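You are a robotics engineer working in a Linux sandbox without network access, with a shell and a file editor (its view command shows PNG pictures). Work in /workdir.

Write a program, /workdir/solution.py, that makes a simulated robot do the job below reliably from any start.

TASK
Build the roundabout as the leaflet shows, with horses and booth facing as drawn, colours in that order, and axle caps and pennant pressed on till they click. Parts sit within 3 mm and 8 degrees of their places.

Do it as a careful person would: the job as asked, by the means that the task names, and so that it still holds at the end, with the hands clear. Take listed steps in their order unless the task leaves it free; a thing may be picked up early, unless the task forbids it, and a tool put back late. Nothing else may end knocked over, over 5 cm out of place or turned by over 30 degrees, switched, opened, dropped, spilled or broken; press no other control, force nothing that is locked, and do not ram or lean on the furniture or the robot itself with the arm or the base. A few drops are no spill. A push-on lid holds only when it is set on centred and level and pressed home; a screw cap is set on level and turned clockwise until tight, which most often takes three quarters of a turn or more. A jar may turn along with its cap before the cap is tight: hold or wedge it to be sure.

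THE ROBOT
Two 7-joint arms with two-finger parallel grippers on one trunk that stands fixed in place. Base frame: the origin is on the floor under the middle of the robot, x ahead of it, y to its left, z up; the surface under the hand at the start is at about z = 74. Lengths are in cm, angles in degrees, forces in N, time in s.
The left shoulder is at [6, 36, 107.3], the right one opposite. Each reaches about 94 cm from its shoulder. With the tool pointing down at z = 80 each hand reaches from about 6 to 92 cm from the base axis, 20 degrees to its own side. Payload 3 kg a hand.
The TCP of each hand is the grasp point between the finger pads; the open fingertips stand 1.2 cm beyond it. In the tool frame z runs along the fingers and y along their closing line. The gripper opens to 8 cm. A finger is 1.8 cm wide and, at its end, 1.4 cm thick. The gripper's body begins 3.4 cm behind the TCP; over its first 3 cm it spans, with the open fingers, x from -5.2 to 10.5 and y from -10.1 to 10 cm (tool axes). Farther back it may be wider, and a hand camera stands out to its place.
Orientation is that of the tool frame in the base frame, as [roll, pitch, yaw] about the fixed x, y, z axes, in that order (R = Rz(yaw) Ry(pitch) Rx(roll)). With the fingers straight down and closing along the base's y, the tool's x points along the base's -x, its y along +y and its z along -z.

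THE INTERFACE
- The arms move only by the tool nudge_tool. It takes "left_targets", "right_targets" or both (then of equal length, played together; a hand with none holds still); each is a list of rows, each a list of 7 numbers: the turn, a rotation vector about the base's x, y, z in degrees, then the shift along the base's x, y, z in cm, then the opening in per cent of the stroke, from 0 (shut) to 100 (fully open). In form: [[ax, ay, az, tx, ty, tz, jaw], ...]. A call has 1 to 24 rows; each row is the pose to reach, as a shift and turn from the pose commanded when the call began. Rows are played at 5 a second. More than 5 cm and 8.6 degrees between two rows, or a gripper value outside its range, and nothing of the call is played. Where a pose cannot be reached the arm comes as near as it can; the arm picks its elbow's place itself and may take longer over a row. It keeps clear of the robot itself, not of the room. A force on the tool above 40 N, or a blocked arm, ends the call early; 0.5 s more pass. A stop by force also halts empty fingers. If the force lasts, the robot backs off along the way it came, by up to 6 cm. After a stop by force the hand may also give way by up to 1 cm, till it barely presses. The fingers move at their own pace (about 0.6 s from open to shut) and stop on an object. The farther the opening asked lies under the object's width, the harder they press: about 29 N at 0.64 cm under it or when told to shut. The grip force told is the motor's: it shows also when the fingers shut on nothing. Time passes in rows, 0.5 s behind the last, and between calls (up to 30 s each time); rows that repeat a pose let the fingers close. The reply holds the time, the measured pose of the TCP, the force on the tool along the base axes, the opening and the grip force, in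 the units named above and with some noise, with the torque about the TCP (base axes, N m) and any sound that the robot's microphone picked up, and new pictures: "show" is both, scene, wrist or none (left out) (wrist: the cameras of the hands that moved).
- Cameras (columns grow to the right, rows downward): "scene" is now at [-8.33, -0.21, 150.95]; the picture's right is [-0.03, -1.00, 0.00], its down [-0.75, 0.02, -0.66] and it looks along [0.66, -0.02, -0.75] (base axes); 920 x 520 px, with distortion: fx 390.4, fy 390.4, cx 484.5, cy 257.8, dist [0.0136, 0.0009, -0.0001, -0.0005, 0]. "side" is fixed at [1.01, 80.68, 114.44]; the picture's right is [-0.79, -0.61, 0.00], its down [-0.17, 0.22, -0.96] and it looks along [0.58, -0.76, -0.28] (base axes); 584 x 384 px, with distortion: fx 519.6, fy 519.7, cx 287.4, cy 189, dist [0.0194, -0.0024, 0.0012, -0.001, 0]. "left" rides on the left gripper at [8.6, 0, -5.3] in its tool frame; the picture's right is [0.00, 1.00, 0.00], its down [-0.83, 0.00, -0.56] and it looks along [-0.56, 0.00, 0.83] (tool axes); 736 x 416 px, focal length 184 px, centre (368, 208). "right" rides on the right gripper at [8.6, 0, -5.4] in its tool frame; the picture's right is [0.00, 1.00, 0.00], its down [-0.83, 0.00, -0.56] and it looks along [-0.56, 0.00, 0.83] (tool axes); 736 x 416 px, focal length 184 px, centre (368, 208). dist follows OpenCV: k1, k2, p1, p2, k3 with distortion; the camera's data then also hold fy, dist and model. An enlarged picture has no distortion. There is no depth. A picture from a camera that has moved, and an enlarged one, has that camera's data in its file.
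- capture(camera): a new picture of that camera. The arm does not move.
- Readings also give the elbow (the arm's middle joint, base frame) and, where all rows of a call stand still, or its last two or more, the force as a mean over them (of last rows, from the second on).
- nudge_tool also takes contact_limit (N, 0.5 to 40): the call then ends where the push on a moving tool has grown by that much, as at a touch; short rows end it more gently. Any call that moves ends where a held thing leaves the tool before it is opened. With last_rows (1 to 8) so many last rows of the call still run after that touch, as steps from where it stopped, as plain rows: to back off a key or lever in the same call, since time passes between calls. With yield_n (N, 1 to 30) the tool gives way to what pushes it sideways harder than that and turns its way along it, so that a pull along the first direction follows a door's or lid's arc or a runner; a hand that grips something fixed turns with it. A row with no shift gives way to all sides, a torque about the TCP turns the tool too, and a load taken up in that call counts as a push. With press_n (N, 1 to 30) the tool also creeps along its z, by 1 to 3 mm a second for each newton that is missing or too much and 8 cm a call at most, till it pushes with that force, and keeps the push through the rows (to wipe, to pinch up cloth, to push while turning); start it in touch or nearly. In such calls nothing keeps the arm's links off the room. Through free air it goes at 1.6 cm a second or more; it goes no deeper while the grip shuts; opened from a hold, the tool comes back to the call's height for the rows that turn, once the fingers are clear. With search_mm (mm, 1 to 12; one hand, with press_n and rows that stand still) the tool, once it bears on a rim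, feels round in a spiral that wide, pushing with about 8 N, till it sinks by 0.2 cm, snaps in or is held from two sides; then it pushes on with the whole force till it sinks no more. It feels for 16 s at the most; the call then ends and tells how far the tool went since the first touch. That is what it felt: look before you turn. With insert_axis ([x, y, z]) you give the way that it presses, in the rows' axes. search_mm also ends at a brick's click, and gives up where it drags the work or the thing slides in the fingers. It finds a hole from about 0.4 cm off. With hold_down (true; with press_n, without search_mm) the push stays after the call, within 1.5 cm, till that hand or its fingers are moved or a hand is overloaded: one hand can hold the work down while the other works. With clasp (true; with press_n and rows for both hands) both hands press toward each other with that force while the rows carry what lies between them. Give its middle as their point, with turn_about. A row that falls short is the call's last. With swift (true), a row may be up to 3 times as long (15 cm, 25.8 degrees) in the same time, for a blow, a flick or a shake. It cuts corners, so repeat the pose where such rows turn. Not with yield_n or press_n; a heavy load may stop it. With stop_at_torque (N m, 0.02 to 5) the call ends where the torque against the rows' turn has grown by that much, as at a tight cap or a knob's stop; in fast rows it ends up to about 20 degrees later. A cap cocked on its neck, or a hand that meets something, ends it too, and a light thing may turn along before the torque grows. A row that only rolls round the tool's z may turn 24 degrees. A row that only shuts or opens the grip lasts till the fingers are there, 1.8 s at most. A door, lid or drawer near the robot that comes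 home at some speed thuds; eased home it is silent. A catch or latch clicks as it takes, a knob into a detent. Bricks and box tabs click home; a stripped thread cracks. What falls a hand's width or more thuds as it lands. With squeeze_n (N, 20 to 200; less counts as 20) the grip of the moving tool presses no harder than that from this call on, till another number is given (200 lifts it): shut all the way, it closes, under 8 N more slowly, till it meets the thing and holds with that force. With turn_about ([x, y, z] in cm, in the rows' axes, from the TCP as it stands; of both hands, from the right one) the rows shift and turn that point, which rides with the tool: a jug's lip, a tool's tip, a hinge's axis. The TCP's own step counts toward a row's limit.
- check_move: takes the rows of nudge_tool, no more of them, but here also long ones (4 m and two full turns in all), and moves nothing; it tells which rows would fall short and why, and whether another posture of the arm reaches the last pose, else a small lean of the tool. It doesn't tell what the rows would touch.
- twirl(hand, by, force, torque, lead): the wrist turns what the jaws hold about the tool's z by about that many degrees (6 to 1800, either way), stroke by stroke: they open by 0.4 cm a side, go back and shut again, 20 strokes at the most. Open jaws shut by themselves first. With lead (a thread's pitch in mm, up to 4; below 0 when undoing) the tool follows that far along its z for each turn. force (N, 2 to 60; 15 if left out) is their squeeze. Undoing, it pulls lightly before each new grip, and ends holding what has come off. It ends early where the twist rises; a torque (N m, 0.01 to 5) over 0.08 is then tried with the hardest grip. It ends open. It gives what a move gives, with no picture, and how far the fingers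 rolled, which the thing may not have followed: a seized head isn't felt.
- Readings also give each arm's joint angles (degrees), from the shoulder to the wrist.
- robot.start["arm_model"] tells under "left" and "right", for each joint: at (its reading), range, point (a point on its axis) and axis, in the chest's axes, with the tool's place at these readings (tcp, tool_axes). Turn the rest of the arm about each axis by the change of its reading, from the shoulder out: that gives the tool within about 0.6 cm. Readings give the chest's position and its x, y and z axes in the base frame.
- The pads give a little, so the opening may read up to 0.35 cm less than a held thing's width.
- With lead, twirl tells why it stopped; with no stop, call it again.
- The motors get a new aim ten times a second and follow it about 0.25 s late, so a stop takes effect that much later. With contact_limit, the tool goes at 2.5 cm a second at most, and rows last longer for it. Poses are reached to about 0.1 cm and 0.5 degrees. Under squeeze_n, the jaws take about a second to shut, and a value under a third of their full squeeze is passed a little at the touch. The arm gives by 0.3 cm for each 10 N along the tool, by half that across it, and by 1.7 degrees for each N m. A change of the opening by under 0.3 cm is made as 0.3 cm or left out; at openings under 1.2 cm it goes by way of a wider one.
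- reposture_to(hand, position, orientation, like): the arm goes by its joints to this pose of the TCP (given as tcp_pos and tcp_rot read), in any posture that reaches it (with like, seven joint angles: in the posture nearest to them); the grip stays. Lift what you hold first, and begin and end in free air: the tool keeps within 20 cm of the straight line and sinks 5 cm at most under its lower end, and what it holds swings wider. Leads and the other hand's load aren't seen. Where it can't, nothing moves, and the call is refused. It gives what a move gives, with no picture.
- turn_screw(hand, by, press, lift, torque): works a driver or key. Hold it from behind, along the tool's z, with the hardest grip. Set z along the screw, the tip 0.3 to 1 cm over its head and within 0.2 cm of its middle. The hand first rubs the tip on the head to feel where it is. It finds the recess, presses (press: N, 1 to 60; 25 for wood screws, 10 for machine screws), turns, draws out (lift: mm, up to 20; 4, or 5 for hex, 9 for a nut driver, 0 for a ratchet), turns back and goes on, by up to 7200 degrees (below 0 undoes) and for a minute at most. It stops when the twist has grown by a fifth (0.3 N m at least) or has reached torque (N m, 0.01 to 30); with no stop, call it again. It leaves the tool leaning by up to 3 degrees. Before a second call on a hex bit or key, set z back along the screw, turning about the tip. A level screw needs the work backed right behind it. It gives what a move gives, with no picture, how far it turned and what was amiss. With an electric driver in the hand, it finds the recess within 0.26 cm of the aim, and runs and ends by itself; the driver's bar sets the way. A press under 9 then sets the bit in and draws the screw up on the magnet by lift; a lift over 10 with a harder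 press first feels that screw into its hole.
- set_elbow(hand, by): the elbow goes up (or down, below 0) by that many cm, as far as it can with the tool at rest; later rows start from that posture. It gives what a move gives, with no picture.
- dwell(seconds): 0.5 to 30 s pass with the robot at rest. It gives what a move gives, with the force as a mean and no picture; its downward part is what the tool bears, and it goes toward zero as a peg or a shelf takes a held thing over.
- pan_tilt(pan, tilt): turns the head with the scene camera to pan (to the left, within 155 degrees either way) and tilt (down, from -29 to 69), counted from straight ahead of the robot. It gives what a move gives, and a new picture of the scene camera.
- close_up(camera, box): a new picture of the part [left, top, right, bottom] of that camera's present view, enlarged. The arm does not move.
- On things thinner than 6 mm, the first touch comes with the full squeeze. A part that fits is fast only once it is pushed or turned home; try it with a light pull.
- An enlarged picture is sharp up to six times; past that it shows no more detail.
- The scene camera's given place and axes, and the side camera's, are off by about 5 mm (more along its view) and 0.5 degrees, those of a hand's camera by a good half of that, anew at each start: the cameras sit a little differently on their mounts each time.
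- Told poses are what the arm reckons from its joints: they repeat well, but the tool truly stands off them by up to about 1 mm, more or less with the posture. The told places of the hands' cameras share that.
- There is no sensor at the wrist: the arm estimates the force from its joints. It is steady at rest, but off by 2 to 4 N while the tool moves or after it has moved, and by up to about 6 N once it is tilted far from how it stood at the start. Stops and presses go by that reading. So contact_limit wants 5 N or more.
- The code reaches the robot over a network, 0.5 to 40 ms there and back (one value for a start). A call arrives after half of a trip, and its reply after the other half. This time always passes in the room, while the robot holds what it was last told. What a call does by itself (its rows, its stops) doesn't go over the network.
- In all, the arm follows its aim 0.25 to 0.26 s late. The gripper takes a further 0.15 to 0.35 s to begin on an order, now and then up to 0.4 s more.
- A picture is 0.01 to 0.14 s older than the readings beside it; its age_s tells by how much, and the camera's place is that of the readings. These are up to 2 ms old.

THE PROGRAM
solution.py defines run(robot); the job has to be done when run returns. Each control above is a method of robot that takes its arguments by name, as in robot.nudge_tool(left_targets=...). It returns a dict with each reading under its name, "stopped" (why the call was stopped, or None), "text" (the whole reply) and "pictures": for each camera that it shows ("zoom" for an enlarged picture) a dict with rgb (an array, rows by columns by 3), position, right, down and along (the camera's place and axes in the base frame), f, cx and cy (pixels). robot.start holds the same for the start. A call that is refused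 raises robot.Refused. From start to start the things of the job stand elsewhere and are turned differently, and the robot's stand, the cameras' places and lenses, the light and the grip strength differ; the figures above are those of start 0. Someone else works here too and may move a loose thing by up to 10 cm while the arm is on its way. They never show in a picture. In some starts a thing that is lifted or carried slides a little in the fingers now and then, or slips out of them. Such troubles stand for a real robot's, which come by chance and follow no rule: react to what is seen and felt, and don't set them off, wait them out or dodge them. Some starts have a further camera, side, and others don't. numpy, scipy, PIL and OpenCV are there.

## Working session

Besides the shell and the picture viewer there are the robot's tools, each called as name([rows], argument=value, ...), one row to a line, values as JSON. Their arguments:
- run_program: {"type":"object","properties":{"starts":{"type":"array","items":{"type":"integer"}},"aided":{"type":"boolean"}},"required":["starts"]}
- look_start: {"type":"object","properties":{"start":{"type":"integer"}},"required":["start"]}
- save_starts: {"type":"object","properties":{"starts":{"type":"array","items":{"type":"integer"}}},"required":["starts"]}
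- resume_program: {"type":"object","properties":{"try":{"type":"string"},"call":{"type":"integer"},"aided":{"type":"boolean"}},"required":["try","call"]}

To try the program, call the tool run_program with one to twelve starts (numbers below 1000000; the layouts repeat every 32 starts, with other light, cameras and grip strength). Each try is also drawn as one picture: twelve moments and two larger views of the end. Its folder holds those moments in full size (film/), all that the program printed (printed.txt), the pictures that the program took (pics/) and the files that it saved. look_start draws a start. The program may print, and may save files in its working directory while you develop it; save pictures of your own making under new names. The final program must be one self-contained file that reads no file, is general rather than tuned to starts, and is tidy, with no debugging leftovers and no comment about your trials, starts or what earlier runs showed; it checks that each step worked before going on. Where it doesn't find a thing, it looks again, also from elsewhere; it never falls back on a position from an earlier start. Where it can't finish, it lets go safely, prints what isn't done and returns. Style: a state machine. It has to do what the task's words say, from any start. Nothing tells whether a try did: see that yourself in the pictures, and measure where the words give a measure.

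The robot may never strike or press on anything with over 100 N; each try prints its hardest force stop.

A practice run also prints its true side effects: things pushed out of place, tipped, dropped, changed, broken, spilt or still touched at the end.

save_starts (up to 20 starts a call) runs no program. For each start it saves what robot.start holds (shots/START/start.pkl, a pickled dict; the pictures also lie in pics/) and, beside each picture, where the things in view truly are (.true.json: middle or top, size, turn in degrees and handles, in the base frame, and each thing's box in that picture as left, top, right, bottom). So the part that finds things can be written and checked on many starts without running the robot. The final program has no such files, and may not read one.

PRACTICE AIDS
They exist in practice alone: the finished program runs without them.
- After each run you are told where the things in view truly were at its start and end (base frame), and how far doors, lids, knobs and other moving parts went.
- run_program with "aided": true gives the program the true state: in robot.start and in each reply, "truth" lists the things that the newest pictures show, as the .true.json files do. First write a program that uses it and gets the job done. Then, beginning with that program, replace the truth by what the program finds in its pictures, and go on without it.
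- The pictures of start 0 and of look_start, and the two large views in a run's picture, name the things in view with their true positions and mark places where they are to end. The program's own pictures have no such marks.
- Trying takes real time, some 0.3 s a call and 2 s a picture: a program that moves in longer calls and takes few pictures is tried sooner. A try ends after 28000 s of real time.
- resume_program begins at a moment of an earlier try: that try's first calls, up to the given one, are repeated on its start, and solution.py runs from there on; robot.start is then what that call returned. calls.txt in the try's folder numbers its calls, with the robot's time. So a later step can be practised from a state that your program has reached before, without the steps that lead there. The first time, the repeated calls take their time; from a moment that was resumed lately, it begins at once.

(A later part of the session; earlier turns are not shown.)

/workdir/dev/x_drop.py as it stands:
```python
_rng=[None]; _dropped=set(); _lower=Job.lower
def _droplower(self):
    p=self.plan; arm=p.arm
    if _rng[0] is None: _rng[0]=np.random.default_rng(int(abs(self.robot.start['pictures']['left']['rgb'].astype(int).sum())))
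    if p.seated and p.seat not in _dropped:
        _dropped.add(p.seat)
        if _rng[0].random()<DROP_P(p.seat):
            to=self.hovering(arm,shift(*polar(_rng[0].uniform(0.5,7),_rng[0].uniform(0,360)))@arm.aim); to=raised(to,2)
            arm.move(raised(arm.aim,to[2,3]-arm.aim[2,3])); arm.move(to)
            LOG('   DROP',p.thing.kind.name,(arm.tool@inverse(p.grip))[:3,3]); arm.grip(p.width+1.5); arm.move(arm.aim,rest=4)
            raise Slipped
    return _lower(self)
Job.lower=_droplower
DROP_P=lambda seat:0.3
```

```bash
cd /workdir/runs && for r in 032_start29 032_start7; do echo == $r; sed -n '/DROP/,$p' $r/log.txt | cut -c1-210 | head -75; done
```

```text
== 032_start29
   DROP idler gear [68.06 -8.73 84.04]
[213] recover->SEARCH  (0.0s)
   TRUTH call 214: idler gear at [67.9 -4.9 76.6] unknown
   # prop idler gear 0.67 middle [66.57 -4.72 78.88] tilt 83 (2s)
   #35 detect 1/1 [('idler gear', 0.67, [66.6, -4.7], 83, 'propped')]
[222] search->CHOOSE  (3.9s)
[222] choose->CHOOSE  (10.4s)
[222] choose->SHIFT_MODEL  (0.0s)
   TRUTH call 231: thrust collar at [57.7 -1.9 77.2] unknown
   TRUTH call 231: large gear at [57.6 -1.9 78.8] unknown
   TRUTH call 231: idler gear at [61.1 -4.6 77.5] unknown
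   TRUTH call 231: pay booth at [62.6 -9.9 79. ] unknown
   TRUTH call 232: thrust collar at [57.7 -1.9 76.4] unknown
   TRUTH call 232: large gear at [57.7 -1.9 78. ] unknown
   TRUTH call 232: idler gear at [61.1 -4.7 76.6] unknown
   TRUTH call 232: pay booth at [ 62.6 -10.   78.2] unknown
[235] shift_model->CHOOSE  (8.2s)
[235] choose->SHIFT_MODEL  (0.0s)
   TRUTH call 245: idler gear at [61.  -4.5 76.6] unknown
[248] shift_model->CHOOSE  (8.2s)
[248] choose->SHIFT_MODEL  (0.0s)
[261] shift_model->CHOOSE  (8.2s)
[261] choose->SHIFT_MODEL  (0.0s)
[274] shift_model->CHOOSE  (8.2s)
[274] choose->SHIFT_MODEL  (0.0s)
[274] shift_model->CHOOSE  (0.0s)
[274] choose->APPROACH idler gear right table c16.3 w3.64 pick [66.18 -4.69 79.3 ] y176 l20 place [ 40.46 -11.    75.58] y-0 l-46 (0.7s)
   #36 prop idler gear 0.66 middle [61.2  -4.71 76.62] tilt 155 (2s)
[281] approach->CHOOSE  (2.8s)
[281] choose->CHOOSE  (9.6s)
[281] choose->SHIFT_MODEL  (0.0s)
   TRUTH call 291: thrust collar at [67.8 -1.6 77.1] unknown
   TRUTH call 291: large gear at [67.8 -1.6 78.7] unknown
   TRUTH call 291: idler gear at [70.4 -5.1 77.3] unknown
   TRUTH call 291: pay booth at [ 70.5 -10.6  78.8] unknown
   TRUTH call 292: thrust collar at [67.8 -1.6 76.4] unknown
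   TRUTH call 292: large gear at [67.8 -1.6 78. ] unknown
   TRUTH call 292: pay booth at [ 70.5 -10.6  78.2] unknown
[295] shift_model->FIND_MODEL  (10.6s)
[304] find_model->CHOOSE  (3.4s)
[304] choose->SHIFT_MODEL  (0.0s)
   TRUTH call 315: pay booth at [ 70.5 -10.5  78.1] unknown
[317] shift_model->FIND_MODEL  (10.2s)
[326] find_model->CHOOSE  (3.5s)
[326] choose->SHIFT_MODEL  (0.0s)
   TRUTH call 337: pay booth at [ 70.6 -10.6  78.1] unknown
[339] shift_model->FIND_MODEL  (10.4s)
[348] find_model->CHOOSE  (3.4s)
[348] choose->SHIFT_MODEL  (0.0s)
   TRUTH call 359: pay booth at [ 70.6 -10.5  78.1] unknown
[361] shift_model->FIND_MODEL  (10.3s)
[361] find_model->RETREAT  (0.0s)
[363] retreat->DONE  (0.1s)
elbow-wall 25.010000000000005 cpu 167.311302642
== 032_start7
   DROP idler gear [73.25  3.47 82.93]
[179] recover->SEARCH  (0.0s)
   TRUTH call 180: idler gear at [73.3  3.5 76.5] unknown
   # prop idler gear 0.72 middle [72.54  3.46 76.4 ] tilt 177 (2s)
   #32 detect 1/1 [('idler gear', 0.72, [72.5, 3.5], 177, 'propped')]
[188] search->CHOOSE  (4.1s)
[188] choose->CHOOSE  (20.6s)
[188] choose->SHIFT_MODEL  (0.0s)
[188] shift_model->CHOOSE  (0.1s)
[188] choose->APPROACH red horse left table c6.0 w1.05 pick [57.11  3.56 76.87] y-42 l-10 place [47.87 13.93 76.9 ] y30 l-10 (0.9s)
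   #33 relocate red horse 0.87 moved [-0.05  0.01  0.    0.    0.   -1.93] at [57.17  3.47 74.  ] yaw -43.5 tilt 0.0 
[193] approach->GRASP red horse left table c4.0 w1.05 pick [57.06  3.57 76.87] y-44 l-10 place [40.86 10.   76.9 ] y0 l-10 (1.3s)
[197] grasp->CARRY open 0.97 F [-0.1 -0.1 -1.3] off  (0.0s)
   #34 refit red horse 0.89 moved [-0.01 -0.    0.    0.18 -0.03  0.29] at [57.18  3.48 75.95] yaw -43.0 tilt 0.3 
   #35 refit red horse 0.85 moved [-0.    0.01  0.    0.13  0.01  0.05] at [41.    9.99 75.51] yaw -0.1 tilt 0.1 
[205] lower->RELEASE open 0.97 F [-0.5 -1.   1. ] off [ 0.01 -0.01  0.01] (0.0s)
   #36 relocate red horse 0.83 moved [-0.03 -0.02 -0.    0.    0.   -0.4 ] at [40.98  9.97 74.  ] yaw -0.5 tilt 0.0 
[209] choose->APPROACH purple drum left table c6.0 w2.4 pick [61.13 18.63 75.91] y-67 l-10 place [53.96 10.98 75.95] y30 l-10 (0.7s)
   #37 relocate purple drum 0.90 moved [-0.04  0.11 -0.    0.    0.   -2.61] at [61.11 18.7  74.  ] yaw -9.8 tilt 0.0 
[214] approach->GRASP purple drum left table c4.0 w2.4 pick [61.09 18.74 75.91] y-70 l-10 place [49.98 15.96 75.95] y60 l-10 (1.0s)
[218] grasp->CARRY open 2.32 F [-1.2 -0.9 -0.3] off  (0.0s)
   #38 refit purple drum 0.89 moved [-0.01 -0.01  0.01  0.09 -0.15  0.1 ] at [61.08 18.71 76.04] yaw -9.7 tilt 0.1 
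   #39 refit purple drum 0.87 moved [-0.    0.    0.    0.05 -0.03  0.01] at [50.03 15.99 75.52] yaw 119.8 tilt 0.1 
[226] lower->RELEASE open 2.32 F [-1.  -0.7  0.5] off [0.02 0.02 0.  ] (0.0s)
   #40 relocate purple drum 0.88 moved [ 0.01 -0.   -0.    0.    0.    0.42] at [50.03 16.02 74.  ] yaw 120.2 tilt 0.0 
[230] choose->SHIFT_MODEL  (0.0s)
   call 239: stopped in row 8 (left hand): the force on the tool changed by as much {} [([67.84, 10.15, 87.74], [-4.4, 4.7, -5.9])]
   TRUTH call 239: thrust collar at [67.9 10.2 76.4] unknown
   TRUTH call 239: large gear at [67.8 10.2 78. ] unknown
   TRUTH call 239: idler gear at [72.1  6.3 76.5] unknown
   TRUTH call 239: pay booth at [73.5  2.7 78.1] unknown
[243] shift_model->FIND_MODEL  (11.2s)
[252] find_model->CHOOSE  (3.6s)
[252] choose->SHIFT_MODEL  (0.0s)
   TRUTH call 260: idler gear at [72.   6.5 76.6] unknown
   call 261: stopped in row 5 (left hand): the force on the tool changed by as much {} [([66.94, 11.47, 87.67], [-1.7, 5.8, -7.8])]
   TRUTH call 261: thrust collar at [66.9 11.5 76.4] unknown
   TRUTH call 261: large gear at [66.9 11.5 78. ] unknown
   TRUTH call 261: idler gear at [71.2  7.7 76.6] unknown
   TRUTH call 261: pay booth at [72.7  4.1 78.1] unknown
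   TRUTH call 262: idler gear at [71.2  7.7 76.5] unknown
[265] shift_model->CHOOSE  (8.3s)
[265] choose->SHIFT_MODEL  (0.0s)
   call 274: stopped in row 5 (left hand): the force on the tool changed by as much {} [([65.77, 12.61, 87.73], [-2.4, 5.0, -7.6])]
   TRUTH call 274: thrust collar at [65.7 12.6 76.4] unknown
   TRUTH call 274: large gear at [65.7 12.6 78. ] unknown
   TRUTH call 274: idler gear at [70.2  9.1 76.5] unknown
   TRUTH call 274: pay booth at [71.9  5.6 78.1] unknown
[278] shift_model->FIND_MODEL  (11.4s)
[287] find_model->CHOOSE  (3.6s)
[287] choose->SHIFT_MODEL  (0.0s)
[287] shift_model->CHOOSE  (0.0s)
[287] choose->APPROACH idler gear right table c38.4 w3.64 pick [72.66  3.31 77.27] y120 l37 place [61.   -7.84 76.08] y90 l-46 (0.6s)
   #41 prop idler gear 0.43 middle [71.47  6.76 76.41] tilt 90 (2s)
[292] approach->SEARCH  (2.7s)
   # prop idler gear 0.66 middle [70.18  9.03 76.13] tilt 175 (2s)
   #42 detect 1/1 [('idler gear', 0.66, [70.2, 9.0], 175, 'propped')]
[297] search->CHOOSE  (3.9s)
[297] choose->SHIFT_MODEL  (0.0s)
   call 306: stopped in row 8 (right hand): the force on the tool changed by as muc {} [([67.37, 10.65, 87.53], [7.4, -1.4, -1.4])]
   TRUTH call 306: thrust collar at [67.3 10.7 76.4] unknown
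   TRUTH call 306: large gear at [67.3 10.7 78. ] unknown
   TRUTH call 306: idler gear at [71.5  6.8 76.6] unknown
   TRUTH call 306: pay booth at [73.   3.2 78.2] unknown
   TRUTH call 307: idler gear at [71.5  6.8 76.5] unknown
[310] shift_model->CHOOSE  (8.1s)
[310] choose->SHIFT_MODEL  (0.0s)
   TRUTH call 318: idler gear at [71.4  6.9 76.5] unknown
   call 319: stopped in row 8 (right hand): the force on the tool changed by as muc {} [([69.02, 8.78, 87.55], [6.4, 0.2, -3.2])]
   TRUTH call 319: thrust collar at [69.   8.8 76.4] unknown
   TRUTH call 319: large gear at [68.9  8.8 78. ] unknown
   TRUTH call 319: idler gear at [72.9  4.7 76.5] unknown
   TRUTH call 319: pay booth at [74.2  1.  78.1] unknown
[323] shift_model->CHOOSE  (7.8s)
[323] choose->SHIFT_MODEL  (0.0s)
```

```bash
cd /workdir/dev && ls; diff <(cat src/[a-x]_*.py x_dev.py x_drop.py) ../solution.py && echo same
```

```text
base_fit.pkl
brief.py
build.sh
cal0.pkl
cal9.pkl
dbg.py
det0.pkl
det1.pkl
det10.pkl
det13.pkl
det16.pkl
det18.pkl
det2.pkl
det20.pkl
det21.pkl
det23.pkl
det26.pkl
det28.pkl
det4.pkl
det5.pkl
det6.pkl
det7.pkl
det9.pkl
dims.py
e1.py
e2.py
e3.py
e4.py
e5.py
e6.py
ed.py
env.py
h9.pkl
horse.pkl
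kin0.py
lib0.py
m0.png
m1.png
m2.png
m3.png
mont.py
o1.txt
o2.txt
off.py
ov.py
pan0.png
pan1.png
pan2.png
s1.png
s2.png
s3.png
sh.py
sheet.py
sim
sol_keep.py
src
src_030
src_bak1
t1.py
t10.py
t11.py
t12.py
t13.py
t14.py
t15.py
t16.py
t17.py
t18.py
t19.py
t2.py
t20.py
t21.py
t22.py
t23.py
t24.py
t25.py
t26.py
t27.py
t28.py
t29.py
t3.py
t30.py
t31.py
t32.py
t33.py
t34.py
t35.py
t36.py
t37.py
t38.py
t39.py
t4.py
t40.py
t41.py
t42.py
t43.py
t44.py
t45.py
t46.py
t47.py
t48.py
t49.py
t5.py
t50.py
t51.py
t52.py
t53.py
t6.py
t7.py
t8.py
t9.py
v1.py
x_check.py
x_collect.py
x_dev.py
x_drop.py
x_exp.py
x_follow.py
x_probe.py
same
```

```bash
cd /workdir/runs && for r in 032_start2 032_start13; do echo == $r; sed -n '/DROP/,$p' $r/log.txt | grep -v -E "TRUTH.*(collar|booth)|refit|seat \[|grasp->|SHIFT_MODEL|approach->GRASP" | cut -c1-190 | head -60; done; cd ../dev; python - <<'E'
import cv2,glob,numpy as np
fs=[glob.glob(f'../runs/032_start{s}/v{n:03d}_*')[0] for s,n in((29,36),(7,41),(7,42))]
print(fs)
cv2.imwrite('s1.png',np.hstack([cv2.resize(cv2.imread(f),(560,316)) for f in fs]))
E
```

```text
== 032_start2
   DROP axle cap [67.4  -0.29 91.26]
   call 231:  {'heard': 'thud'} [([67.39, -0.28, 92.85], [-0.8, 0.7, 0.2])]
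[232] recover->SEARCH  (0.0s)
   # prop axle cap 0.72 middle [67.09 -0.29 76.77] tilt 93 (1s)
   #40 detect 1/1 [('axle cap', 0.72, [67.1, -0.3], 93, 'propped')]
[241] search->CHOOSE  (2.7s)
[241] choose->APPROACH axle cap left seat c1.8 w1.3 pick [63.68 14.15 75.53] y-60 l-10 place [69.69 -2.45 79.45] y-75 l-10 (0.7s)
   #41 relocate axle cap 0.91 moved [ 0.04 -0.    0.    0.    0.    0.15] at [63.72 14.15 74.  ] yaw 0.2 tilt 0.0 
[260] lower->PRESS open 1.21 F [-1.2  0.9  0.4] off [0.03 0.02 0.1 ] (0.0s)
   call 261:  {'heard': 'snap'} [([69.69, -2.44, 79.48], [-8.3, 5.6, 16.1])]
[261] press->RELEASE open 1.21 F [-8.3  5.6 16.1] off [ 0.04 -0.02 -0.02] (0.0s)
   #45 relocate axle cap 0.85 moved [ 0.01  0.    0.    0.    0.   -0.77] at [69.72 -2.49 77.95] yaw -15.7 tilt 0.0 
[265] choose->CHOOSE  (10.7s)
   call 274: stopped in row 4 (left hand): the force on the tool changed by as much {} [([69.75, 2.17, 87.57], [-2.3, -1.5, -10.2])]
[278] shift_model->CHOOSE  (8.6s)
   TRUTH call 287: large gear at [69.7 -7.  79. ] unknown
   TRUTH call 287: idler gear at [ 69.7 -12.4  78.3] unknown
   TRUTH call 287: red crank wheel at [ 69.6 -15.5  79.2] unknown
   TRUTH call 287: axle cap at [ 69.7 -12.4  79.4] unknown
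   TRUTH call 288: large gear at [69.6 -6.9 78.1] unknown
   TRUTH call 288: idler gear at [ 69.6 -12.4  77.4] unknown
   TRUTH call 288: red crank wheel at [ 69.6 -15.5  78.3] unknown
   TRUTH call 288: axle cap at [ 69.6 -12.4  78.5] unknown
[291] shift_model->CHOOSE  (8.7s)
[304] shift_model->CHOOSE  (8.5s)
[317] shift_model->CHOOSE  (8.2s)
[317] shift_model->CHOOSE  (0.0s)
[317] choose->APPROACH axle cap right table c7.0 w1.3 pick [67.05 -0.34 77.58] y54 l-10 place [ 46.93 -12.99  75.52] y-6 l-10 (0.7s)
   #46 prop axle cap 0.29 middle [66.11 -1.05 76.98] tilt 122 (1s)
[325] approach->SEARCH  (1.5s)
   # prop axle cap 0.70 middle [ 67.42 -10.2   76.77] tilt 93 (1s)
   #47 detect 1/1 [('axle cap', 0.7, [67.4, -10.2], 93, 'propped')]
[334] search->CHOOSE  (2.9s)
   TRUTH call 343: large gear at [69.7  3.1 79. ] unknown
   TRUTH call 343: idler gear at [69.7 -2.4 78.3] unknown
   TRUTH call 343: red crank wheel at [69.6 -5.5 79.2] unknown
   TRUTH call 343: axle cap at [69.7 -2.4 79.5] unknown
   TRUTH call 344: large gear at [69.8  3.1 78.1] unknown
   TRUTH call 344: idler gear at [69.7 -2.4 77.4] unknown
   TRUTH call 344: red crank wheel at [69.6 -5.5 78.3] unknown
   TRUTH call 344: axle cap at [69.7 -2.4 78.5] unknown
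[347] shift_model->CHOOSE  (8.7s)
[360] shift_model->CHOOSE  (8.5s)
[373] shift_model->CHOOSE  (8.7s)
[386] shift_model->CHOOSE  (8.3s)
[386] shift_model->CHOOSE  (0.0s)
[386] choose->APPROACH axle cap right table c13.3 w1.3 pick [ 67.28 -10.37  77.21] y51 l37 place [ 47.   -12.56  75.58] y90 l-46 (1.0s)
   #48 prop axle cap 0.36 middle [76.28  1.1  76.1 ] tilt 87 (1s)
[392] approach->SEARCH  (1.2s)
   # prop axle cap 0.76 middle [67.48 -0.8  77.03] tilt 92 (1s)
   #49 detect 1/1 [('axle cap', 0.76, [67.5, -0.8], 92, 'propped')]
[397] search->CHOOSE  (2.9s)
[397] choose->CHOOSE  (11.3s)
   call 406: stopped in row 13 (right hand): the force on the tool changed by as mu {} [([69.2, -2.67, 87.56], [-2.0, -5.4, -2.7])]
   TRUTH call 406: large gear at [69.2 -2.7 78. ] unknown
   TRUTH call 406: idler gear at [69.4 -8.1 77.3] unknown
   TRUTH call 406: red crank wheel at [ 69.6 -11.3  78.3] unknown
   TRUTH call 406: axle cap at [69.5 -8.2 78.5] unknown
[410] shift_model->CHOOSE  (8.4s)
   TRUTH call 419: large gear at [69.4 -6.7 78.9] unknown
== 032_start13
   DROP large gear [65.68  8.92 91.99]
   call 179:  {'heard': 'thud'} [([65.84, 9.1, 94.42], [1.5, 2.1, 1.3])]
[180] recover->SEARCH  (0.0s)
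   TRUTH call 181: large gear at [67.7 11.6 77.5] unknown
   # prop large gear 0.68 middle [67.12 10.9  78.5 ] tilt 43 (3s)
   #29 detect 1/1 [('large gear', 0.68, [67.1, 10.9], 43, 'propped')]
[189] search->CHOOSE  (4.0s)
[189] choose->APPROACH large gear left table c18.1 w1.8 pick [66.94 10.77 79.79] y36 l-38 place [50.66 24.26 78.35] y22 l-46 (0.9s)
   #30 prop large gear 0.59 middle [66.62 10.73 79.11] tilt 38 (3s)
[199] choose->APPROACH large gear left table c13.9 w1.8 pick [66.4  10.56 80.23] y39 l-29 place [50.43 24.2  77.6 ] y24 l-46 (1.0s)
   #31 prop large gear 0.62 middle [66.67 10.68 79.09] tilt 40 (2s)
[209] choose->APPROACH large gear left table c19.7 w1.8 pick [66.53 10.54 79.92] y-134 l31 place [50.19 24.33 78.01] y-120 l33 (1.0s)
   #32 prop large gear 0.47 middle [68.47 11.94 79.08] tilt 89 (3s)
[216] approach->SEARCH  (2.8s)
   # prop large gear 0.50 middle [67.17 11.31 79.24] tilt 91 (2s)
   #33 detect 0/1 []
[220] search->CHOOSE  (3.9s)
[220] choose->SEARCH  (0.0s)
   # prop large gear 0.61 middle [66.58 10.62 79.48] tilt 31 (2s)
   #34 detect 1/1 [('large gear', 0.61, [66.6, 10.6], 31, 'propped')]
[225] search->CHOOSE  (3.9s)
[225] choose->APPROACH large gear left table c17.3 w1.8 pick [66.5  10.52 80.36] y-131 l31 place [49.99 24.34 77.66] y-88 l33 (0.9s)
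   #35 prop large gear 0.41 middle [67.19 11.91 79.62] tilt 90 (3s)
[231] approach->SEARCH  (3.2s)
   # prop large gear 0.62 middle [68.1  11.65 78.03] tilt 120 (2s)
   #36 detect 1/1 [('large gear', 0.62, [68.1, 11.7], 120, 'propped')]
[235] search->CHOOSE  (3.7s)
[235] choose->APPROACH large gear left table c22.8 w7.08 pick [67.45 11.25 79.  ] y-148 l37 place [49.92 24.45 76.49] y100 l-46 (0.9s)
   #37 prop large gear 0.44 middle [66.94 11.17 77.35] tilt 152 (3s)
[240] approach->SEARCH  (2.9s)
   # prop large gear 0.56 middle [67.12 10.99 78.16] tilt 119 (2s)
   #38 detect 1/1 [('large gear', 0.56, [67.1, 11.0], 119, 'propped')]
[244] search->CHOOSE  (3.9s)
[244] choose->APPROACH large gear left table c20.6 w7.08 pick [67.07 11.97 79.15] y93 l-20 place [49.18 23.46 77.66] y-147 l-20 (1.4s)
   #39 prop large gear 0.59 middle [67.33 11.4  77.53] tilt 147 (2s)
[251] approach->CHOOSE  (2.8s)
[251] choose->CHOOSE  (10.5s)
[251] shift_model->CHOOSE  (0.1s)
[251] choose->APPROACH purple drum right table c6.0 w2.4 pick [68.48 -7.02 75.91] y-37 l-10 place [48.04 -4.98 75.95] y-150 l-10 (0.7s)
   #40 relocate purple drum 0.90 moved [-0.04 -0.02 -0.    0.    0.    0.35] at [68.47 -7.07 74.  ] yaw 23.0 tilt 0.0 
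[271] lower->RELEASE open 2.31 F [ 0.5 -0.3 -1.8] off [-0.03 -0.01 -0.02] (0.0s)
   #43 relocate purple drum 0.89 moved [ 0.03  0.03 -0.    0.    0.   -0.2 ] at [47.99 -4.99 74.  ] yaw -90.1 tilt 0.0 
   call 285: stopped in row 4 (right hand): the force on the tool changed by as muc {} [([64.71, 6.64, 87.63], [-1.5, -4.1, -9.2])]
   TRUTH call 285: large gear at [67.7 10.2 77.5] unknown
[289] shift_model->CHOOSE  (8.4s)
   call 298: stopped in row 13 (right hand): the force on the tool changed by as mu {} [([64.62, 1.03, 87.55], [-1.2, 0.5, -3.9])]
   TRUTH call 298: large gear at [67.6  4.6 77.5] unknown
[302] shift_model->FIND_MODEL  (11.5s)
[311] find_model->CHOOSE  (3.3s)
   call 320: stopped in row 2 (left hand): the force on the tool changed by as much {} [([64.7, 1.28, 87.79], [-2.5, 4.2, -7.0])]
[324] shift_model->CHOOSE  (8.1s)
[324] shift_model->CHOOSE  (0.0s)
[324] choose->APPROACH large gear left table c28.4 w7.08 pick [67.69 11.2  78.87] y-29 l37 place [51.35 20.14 77.5 ] y22 l-46 (0.7s)
   #44 prop large gear 0.24 middle [69.08  8.7  77.36] tilt 57 (2s)
[330] approach->SEARCH  (2.6s)
   # prop large gear 0.55 middle [67.64  3.28 79.21] tilt 38 (2s)
   #45 detect 0/1 []
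[334] search->CHOOSE  (3.9s)
   call 343: stopped in row 5 (left hand): the force on the tool changed by as much {} [([64.84, 2.96, 87.75], [0.1, 8.6, -8.0])]
   TRUTH call 343: large gear at [68.4  6.1 77.5] unknown
['../runs/032_start29/v036_prop.jpg', '../runs/032_start7/v041_prop.jpg', '../runs/032_start7/v042_detect.jpg']
```

View /workdir/dev/s1.png

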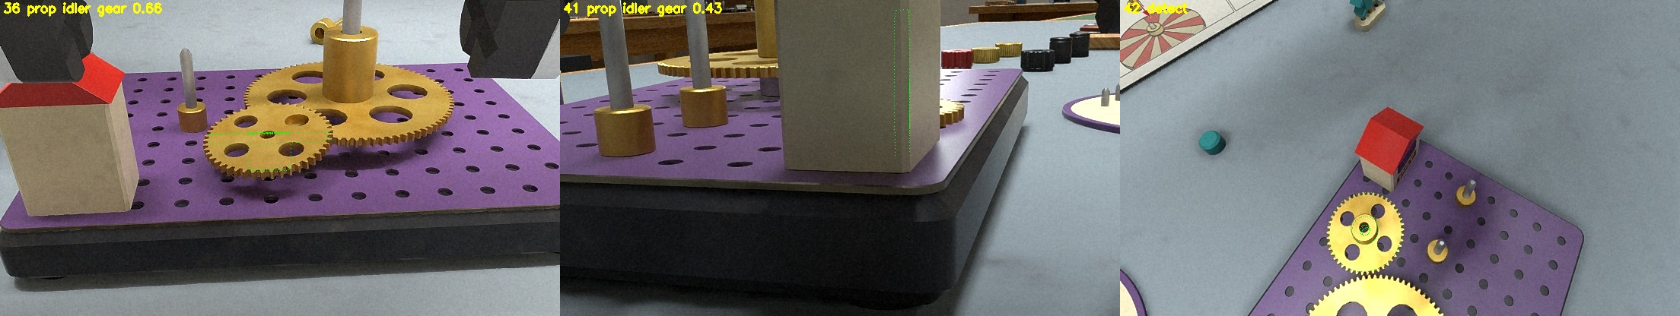

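```bash
cd /workdir/dev && sed -n '234,242p' ../runs/032_start7/calls.txt | cut -c1-260; cat > ../solution.py <<'E'
def run(robot):
    def show(r): print(r['t'],r['left_tcp_pos'],r['left_tcp_rot'],r['left_force'],r['left_wrist_torque'],r['left_opening'],(r['stopped'] or '')[:40],[(t['centre'],t.get('turn')) for t in r.get('truth',[]) if t['name']=='pay booth'])
    show(robot.start)
    show(robot.nudge_tool(left_targets=[[0,0,0,0,0,0.95*k/7,0] for k in (1,2,3,4,5,6,7,7)]))
    for _ in range(4): show(robot.nudge_tool(left_targets=[[0,0,0,0,0,0,0]]*3))
    for _ in range(4): show(robot.nudge_tool(left_targets=[[0,0,0,-.35*k,.35*k,0,0] for k in (1,2,3,3)],contact_limit=12))
    show(robot.capture(camera='scene'))
E
```

```text
234 382.5 s close_up
235 385.3 s nudge_tool
236 387.6 s nudge_tool
237 389.5 s nudge_tool
238 391.6 s nudge_tool
239 393.6 s nudge_tool
240 395.7 s nudge_tool
241 398.5 s nudge_tool
242 400.0 s nudge_tool
```

resume_program(try="032_start7", call=237, aided=true)

```text
start 7: the program crashed; ended at 401 s after 10 calls; force stops 0; side effects: rb base is still touched; picture: runs/033_start7/film.png
truly, at the start (base frame, cm): thrust collar middle [79.2, 7.4, 74.4], turned -154.0 degrees; large gear middle [62.0, 33.0, 75.2], turned 84.0 degrees; idler gear middle [73.0, -9.9, 74.5], turned -98.0 degrees; red crank wheel middle [76.8, -16.9, 75.5], turned 86.0 degrees; pay booth middle [82.4, -17.9, 76.1], turned 75.0 degrees; roundabout deck middle [76.6, 25.4, 75.0], turned -36.0 degrees; red horse middle [57.2, 3.4, 75.9], turned -43.0 degrees; teal horse middle [82.6, -2.3, 75.9], turned 102.0 degrees; yellow horse middle [47.8, 1.6, 75.9], turned -146.0 degrees; red horse middle [44.3, -3.8, 75.9], turned 59.0 degrees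; teal horse middle [57.4, -17.4, 75.9], turned -23.0 degrees; yellow horse middle [49.5, -12.1, 75.9], turned -170.0 degrees; purple striped drum middle [61.1, 18.7, 75.1], turned -69.0 degrees; red striped drum middle [90.8, -25.9, 75.1], turned 111.0 degrees; striped canopy middle [85.3, -37.5, 75.3], turned 33.0 degrees; axle cap middle [81.3, 12.3, 74.5], turned 153.0 degrees
truly, at the end (base frame, cm): thrust collar middle [65.6, 12.1, 76.4], turned 176.0 degrees; large gear middle [65.6, 12.2, 78.0], turned 44.0 degrees; idler gear middle [70.2, 8.7, 76.5], turned 15.0 degrees; red crank wheel middle [76.8, -16.9, 75.5], turned 86.0 degrees; pay booth middle [72.0, 5.3, 78.1], turned -75.0 degrees; roundabout deck middle [76.6, 25.4, 75.0], turned -36.0 degrees; red horse middle [41.0, 10.0, 75.9], turned 0.0 degrees; teal horse middle [82.6, -2.3, 75.9], turned 102.0 degrees; yellow horse middle [47.8, 1.6, 75.9], turned -146.0 degrees; red horse middle [44.3, -3.8, 75.9], turned 59.0 degrees; teal horse middle [57.4, -17.4, 75.9], turned -23.0 degrees; yellow horse middle [49.5, -12.1, 75.9], turned -170.0 degrees; purple striped drum middle [50.0, 16.0, 75.1], turned 61.0 degrees; red striped drum middle [90.8, -25.9, 75.1], turned 111.0 degrees; striped canopy middle [85.3, -37.5, 75.3], turned 33.0 degrees; axle cap middle [81.3, 12.3, 74.5], turned 153.0 degrees
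389.5 [69.69, 8.0, 87.36] [180.0, 0.1, -179.9] [-0.3, -1.2, 0.6] [0.07, -0.23, 0.18] 0.59  [([74.1, -0.3, 78.1], None)]
391.6 [69.62, 8.16, 87.53] [179.5, -0.2, -179.8] [0.1, -1.0, -21.8] [-0.08, -0.03, 0.09] 0.59  [([74.1, 0.0, 78.2], None)]
392.7 [69.71, 8.08, 87.66] [179.6, 0.0, -179.9] [-0.7, 0.3, -21.3] [0.24, -0.08, -0.01] 0.59  [([74.1, -0.1, 78.2], None)]
393.8 [69.71, 8.09, 87.66] [179.6, 0.0, -179.9] [-0.7, 0.2, -21.3] [0.24, -0.09, 0.0] 0.59  [([74.1, -0.1, 78.2], None)]
394.9 [69.71, 8.09, 87.66] [179.6, 0.0, -179.9] [-0.7, 0.2, -21.5] [0.24, -0.1, 0.0] 0.59  [([74.1, -0.1, 78.2], None)]
396.0 [69.71, 8.09, 87.66] [179.6, 0.0, -179.9] [-0.6, 0.2, -21.4] [0.24, -0.09, 0.02] 0.59  [([74.1, -0.1, 78.2], None)]
397.4 [68.65, 9.09, 87.66] [180.0, 0.0, -179.9] [0.3, -3.4, -20.4] [0.27, -0.01, 0.11] 0.59  [([73.6, 1.2, 78.1], None)]
398.7 [67.69, 10.1, 87.77] [-179.9, 0.1, -179.9] [1.1, -1.9, -18.2] [0.17, -0.21, 0.1] 0.59  [([73.2, 2.6, 78.1], None)]
400.0 [66.59, 11.18, 87.86] [180.0, 0.1, -179.8] [1.5, -2.7, -16.8] [0.1, -0.23, 0.13] 0.59  [([72.7, 4.1, 78.1], None)]
401.3 [65.6, 12.17, 87.96] [-179.9, 0.2, -179.9] [3.6, -3.4, -14.3] [0.25, 0.04, -0.07] 0.59  [([72.0, 5.3, 78.1], None)]
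Traceback (most recent call last):
  File "solution.py", line 7, in run
    show(robot.capture(camera='scene'))
    ~~~~^^^^^^^^^^^^^^^^^^^^^^^^^^^^^^^
  File "solution.py", line 2, in show
    def show(r): print(r['t'],r['left_tcp_pos'],r['left_tcp_rot'],r['left_force'],r['left_wrist_torque'],r['left_opening'],(r['stopped'] or '')[:40],[(t['centre'],t.get('turn')) for t in r.get('truth',[]) if t['name']=='pay booth'])
                       ~^^^^^
KeyError: 't'
```

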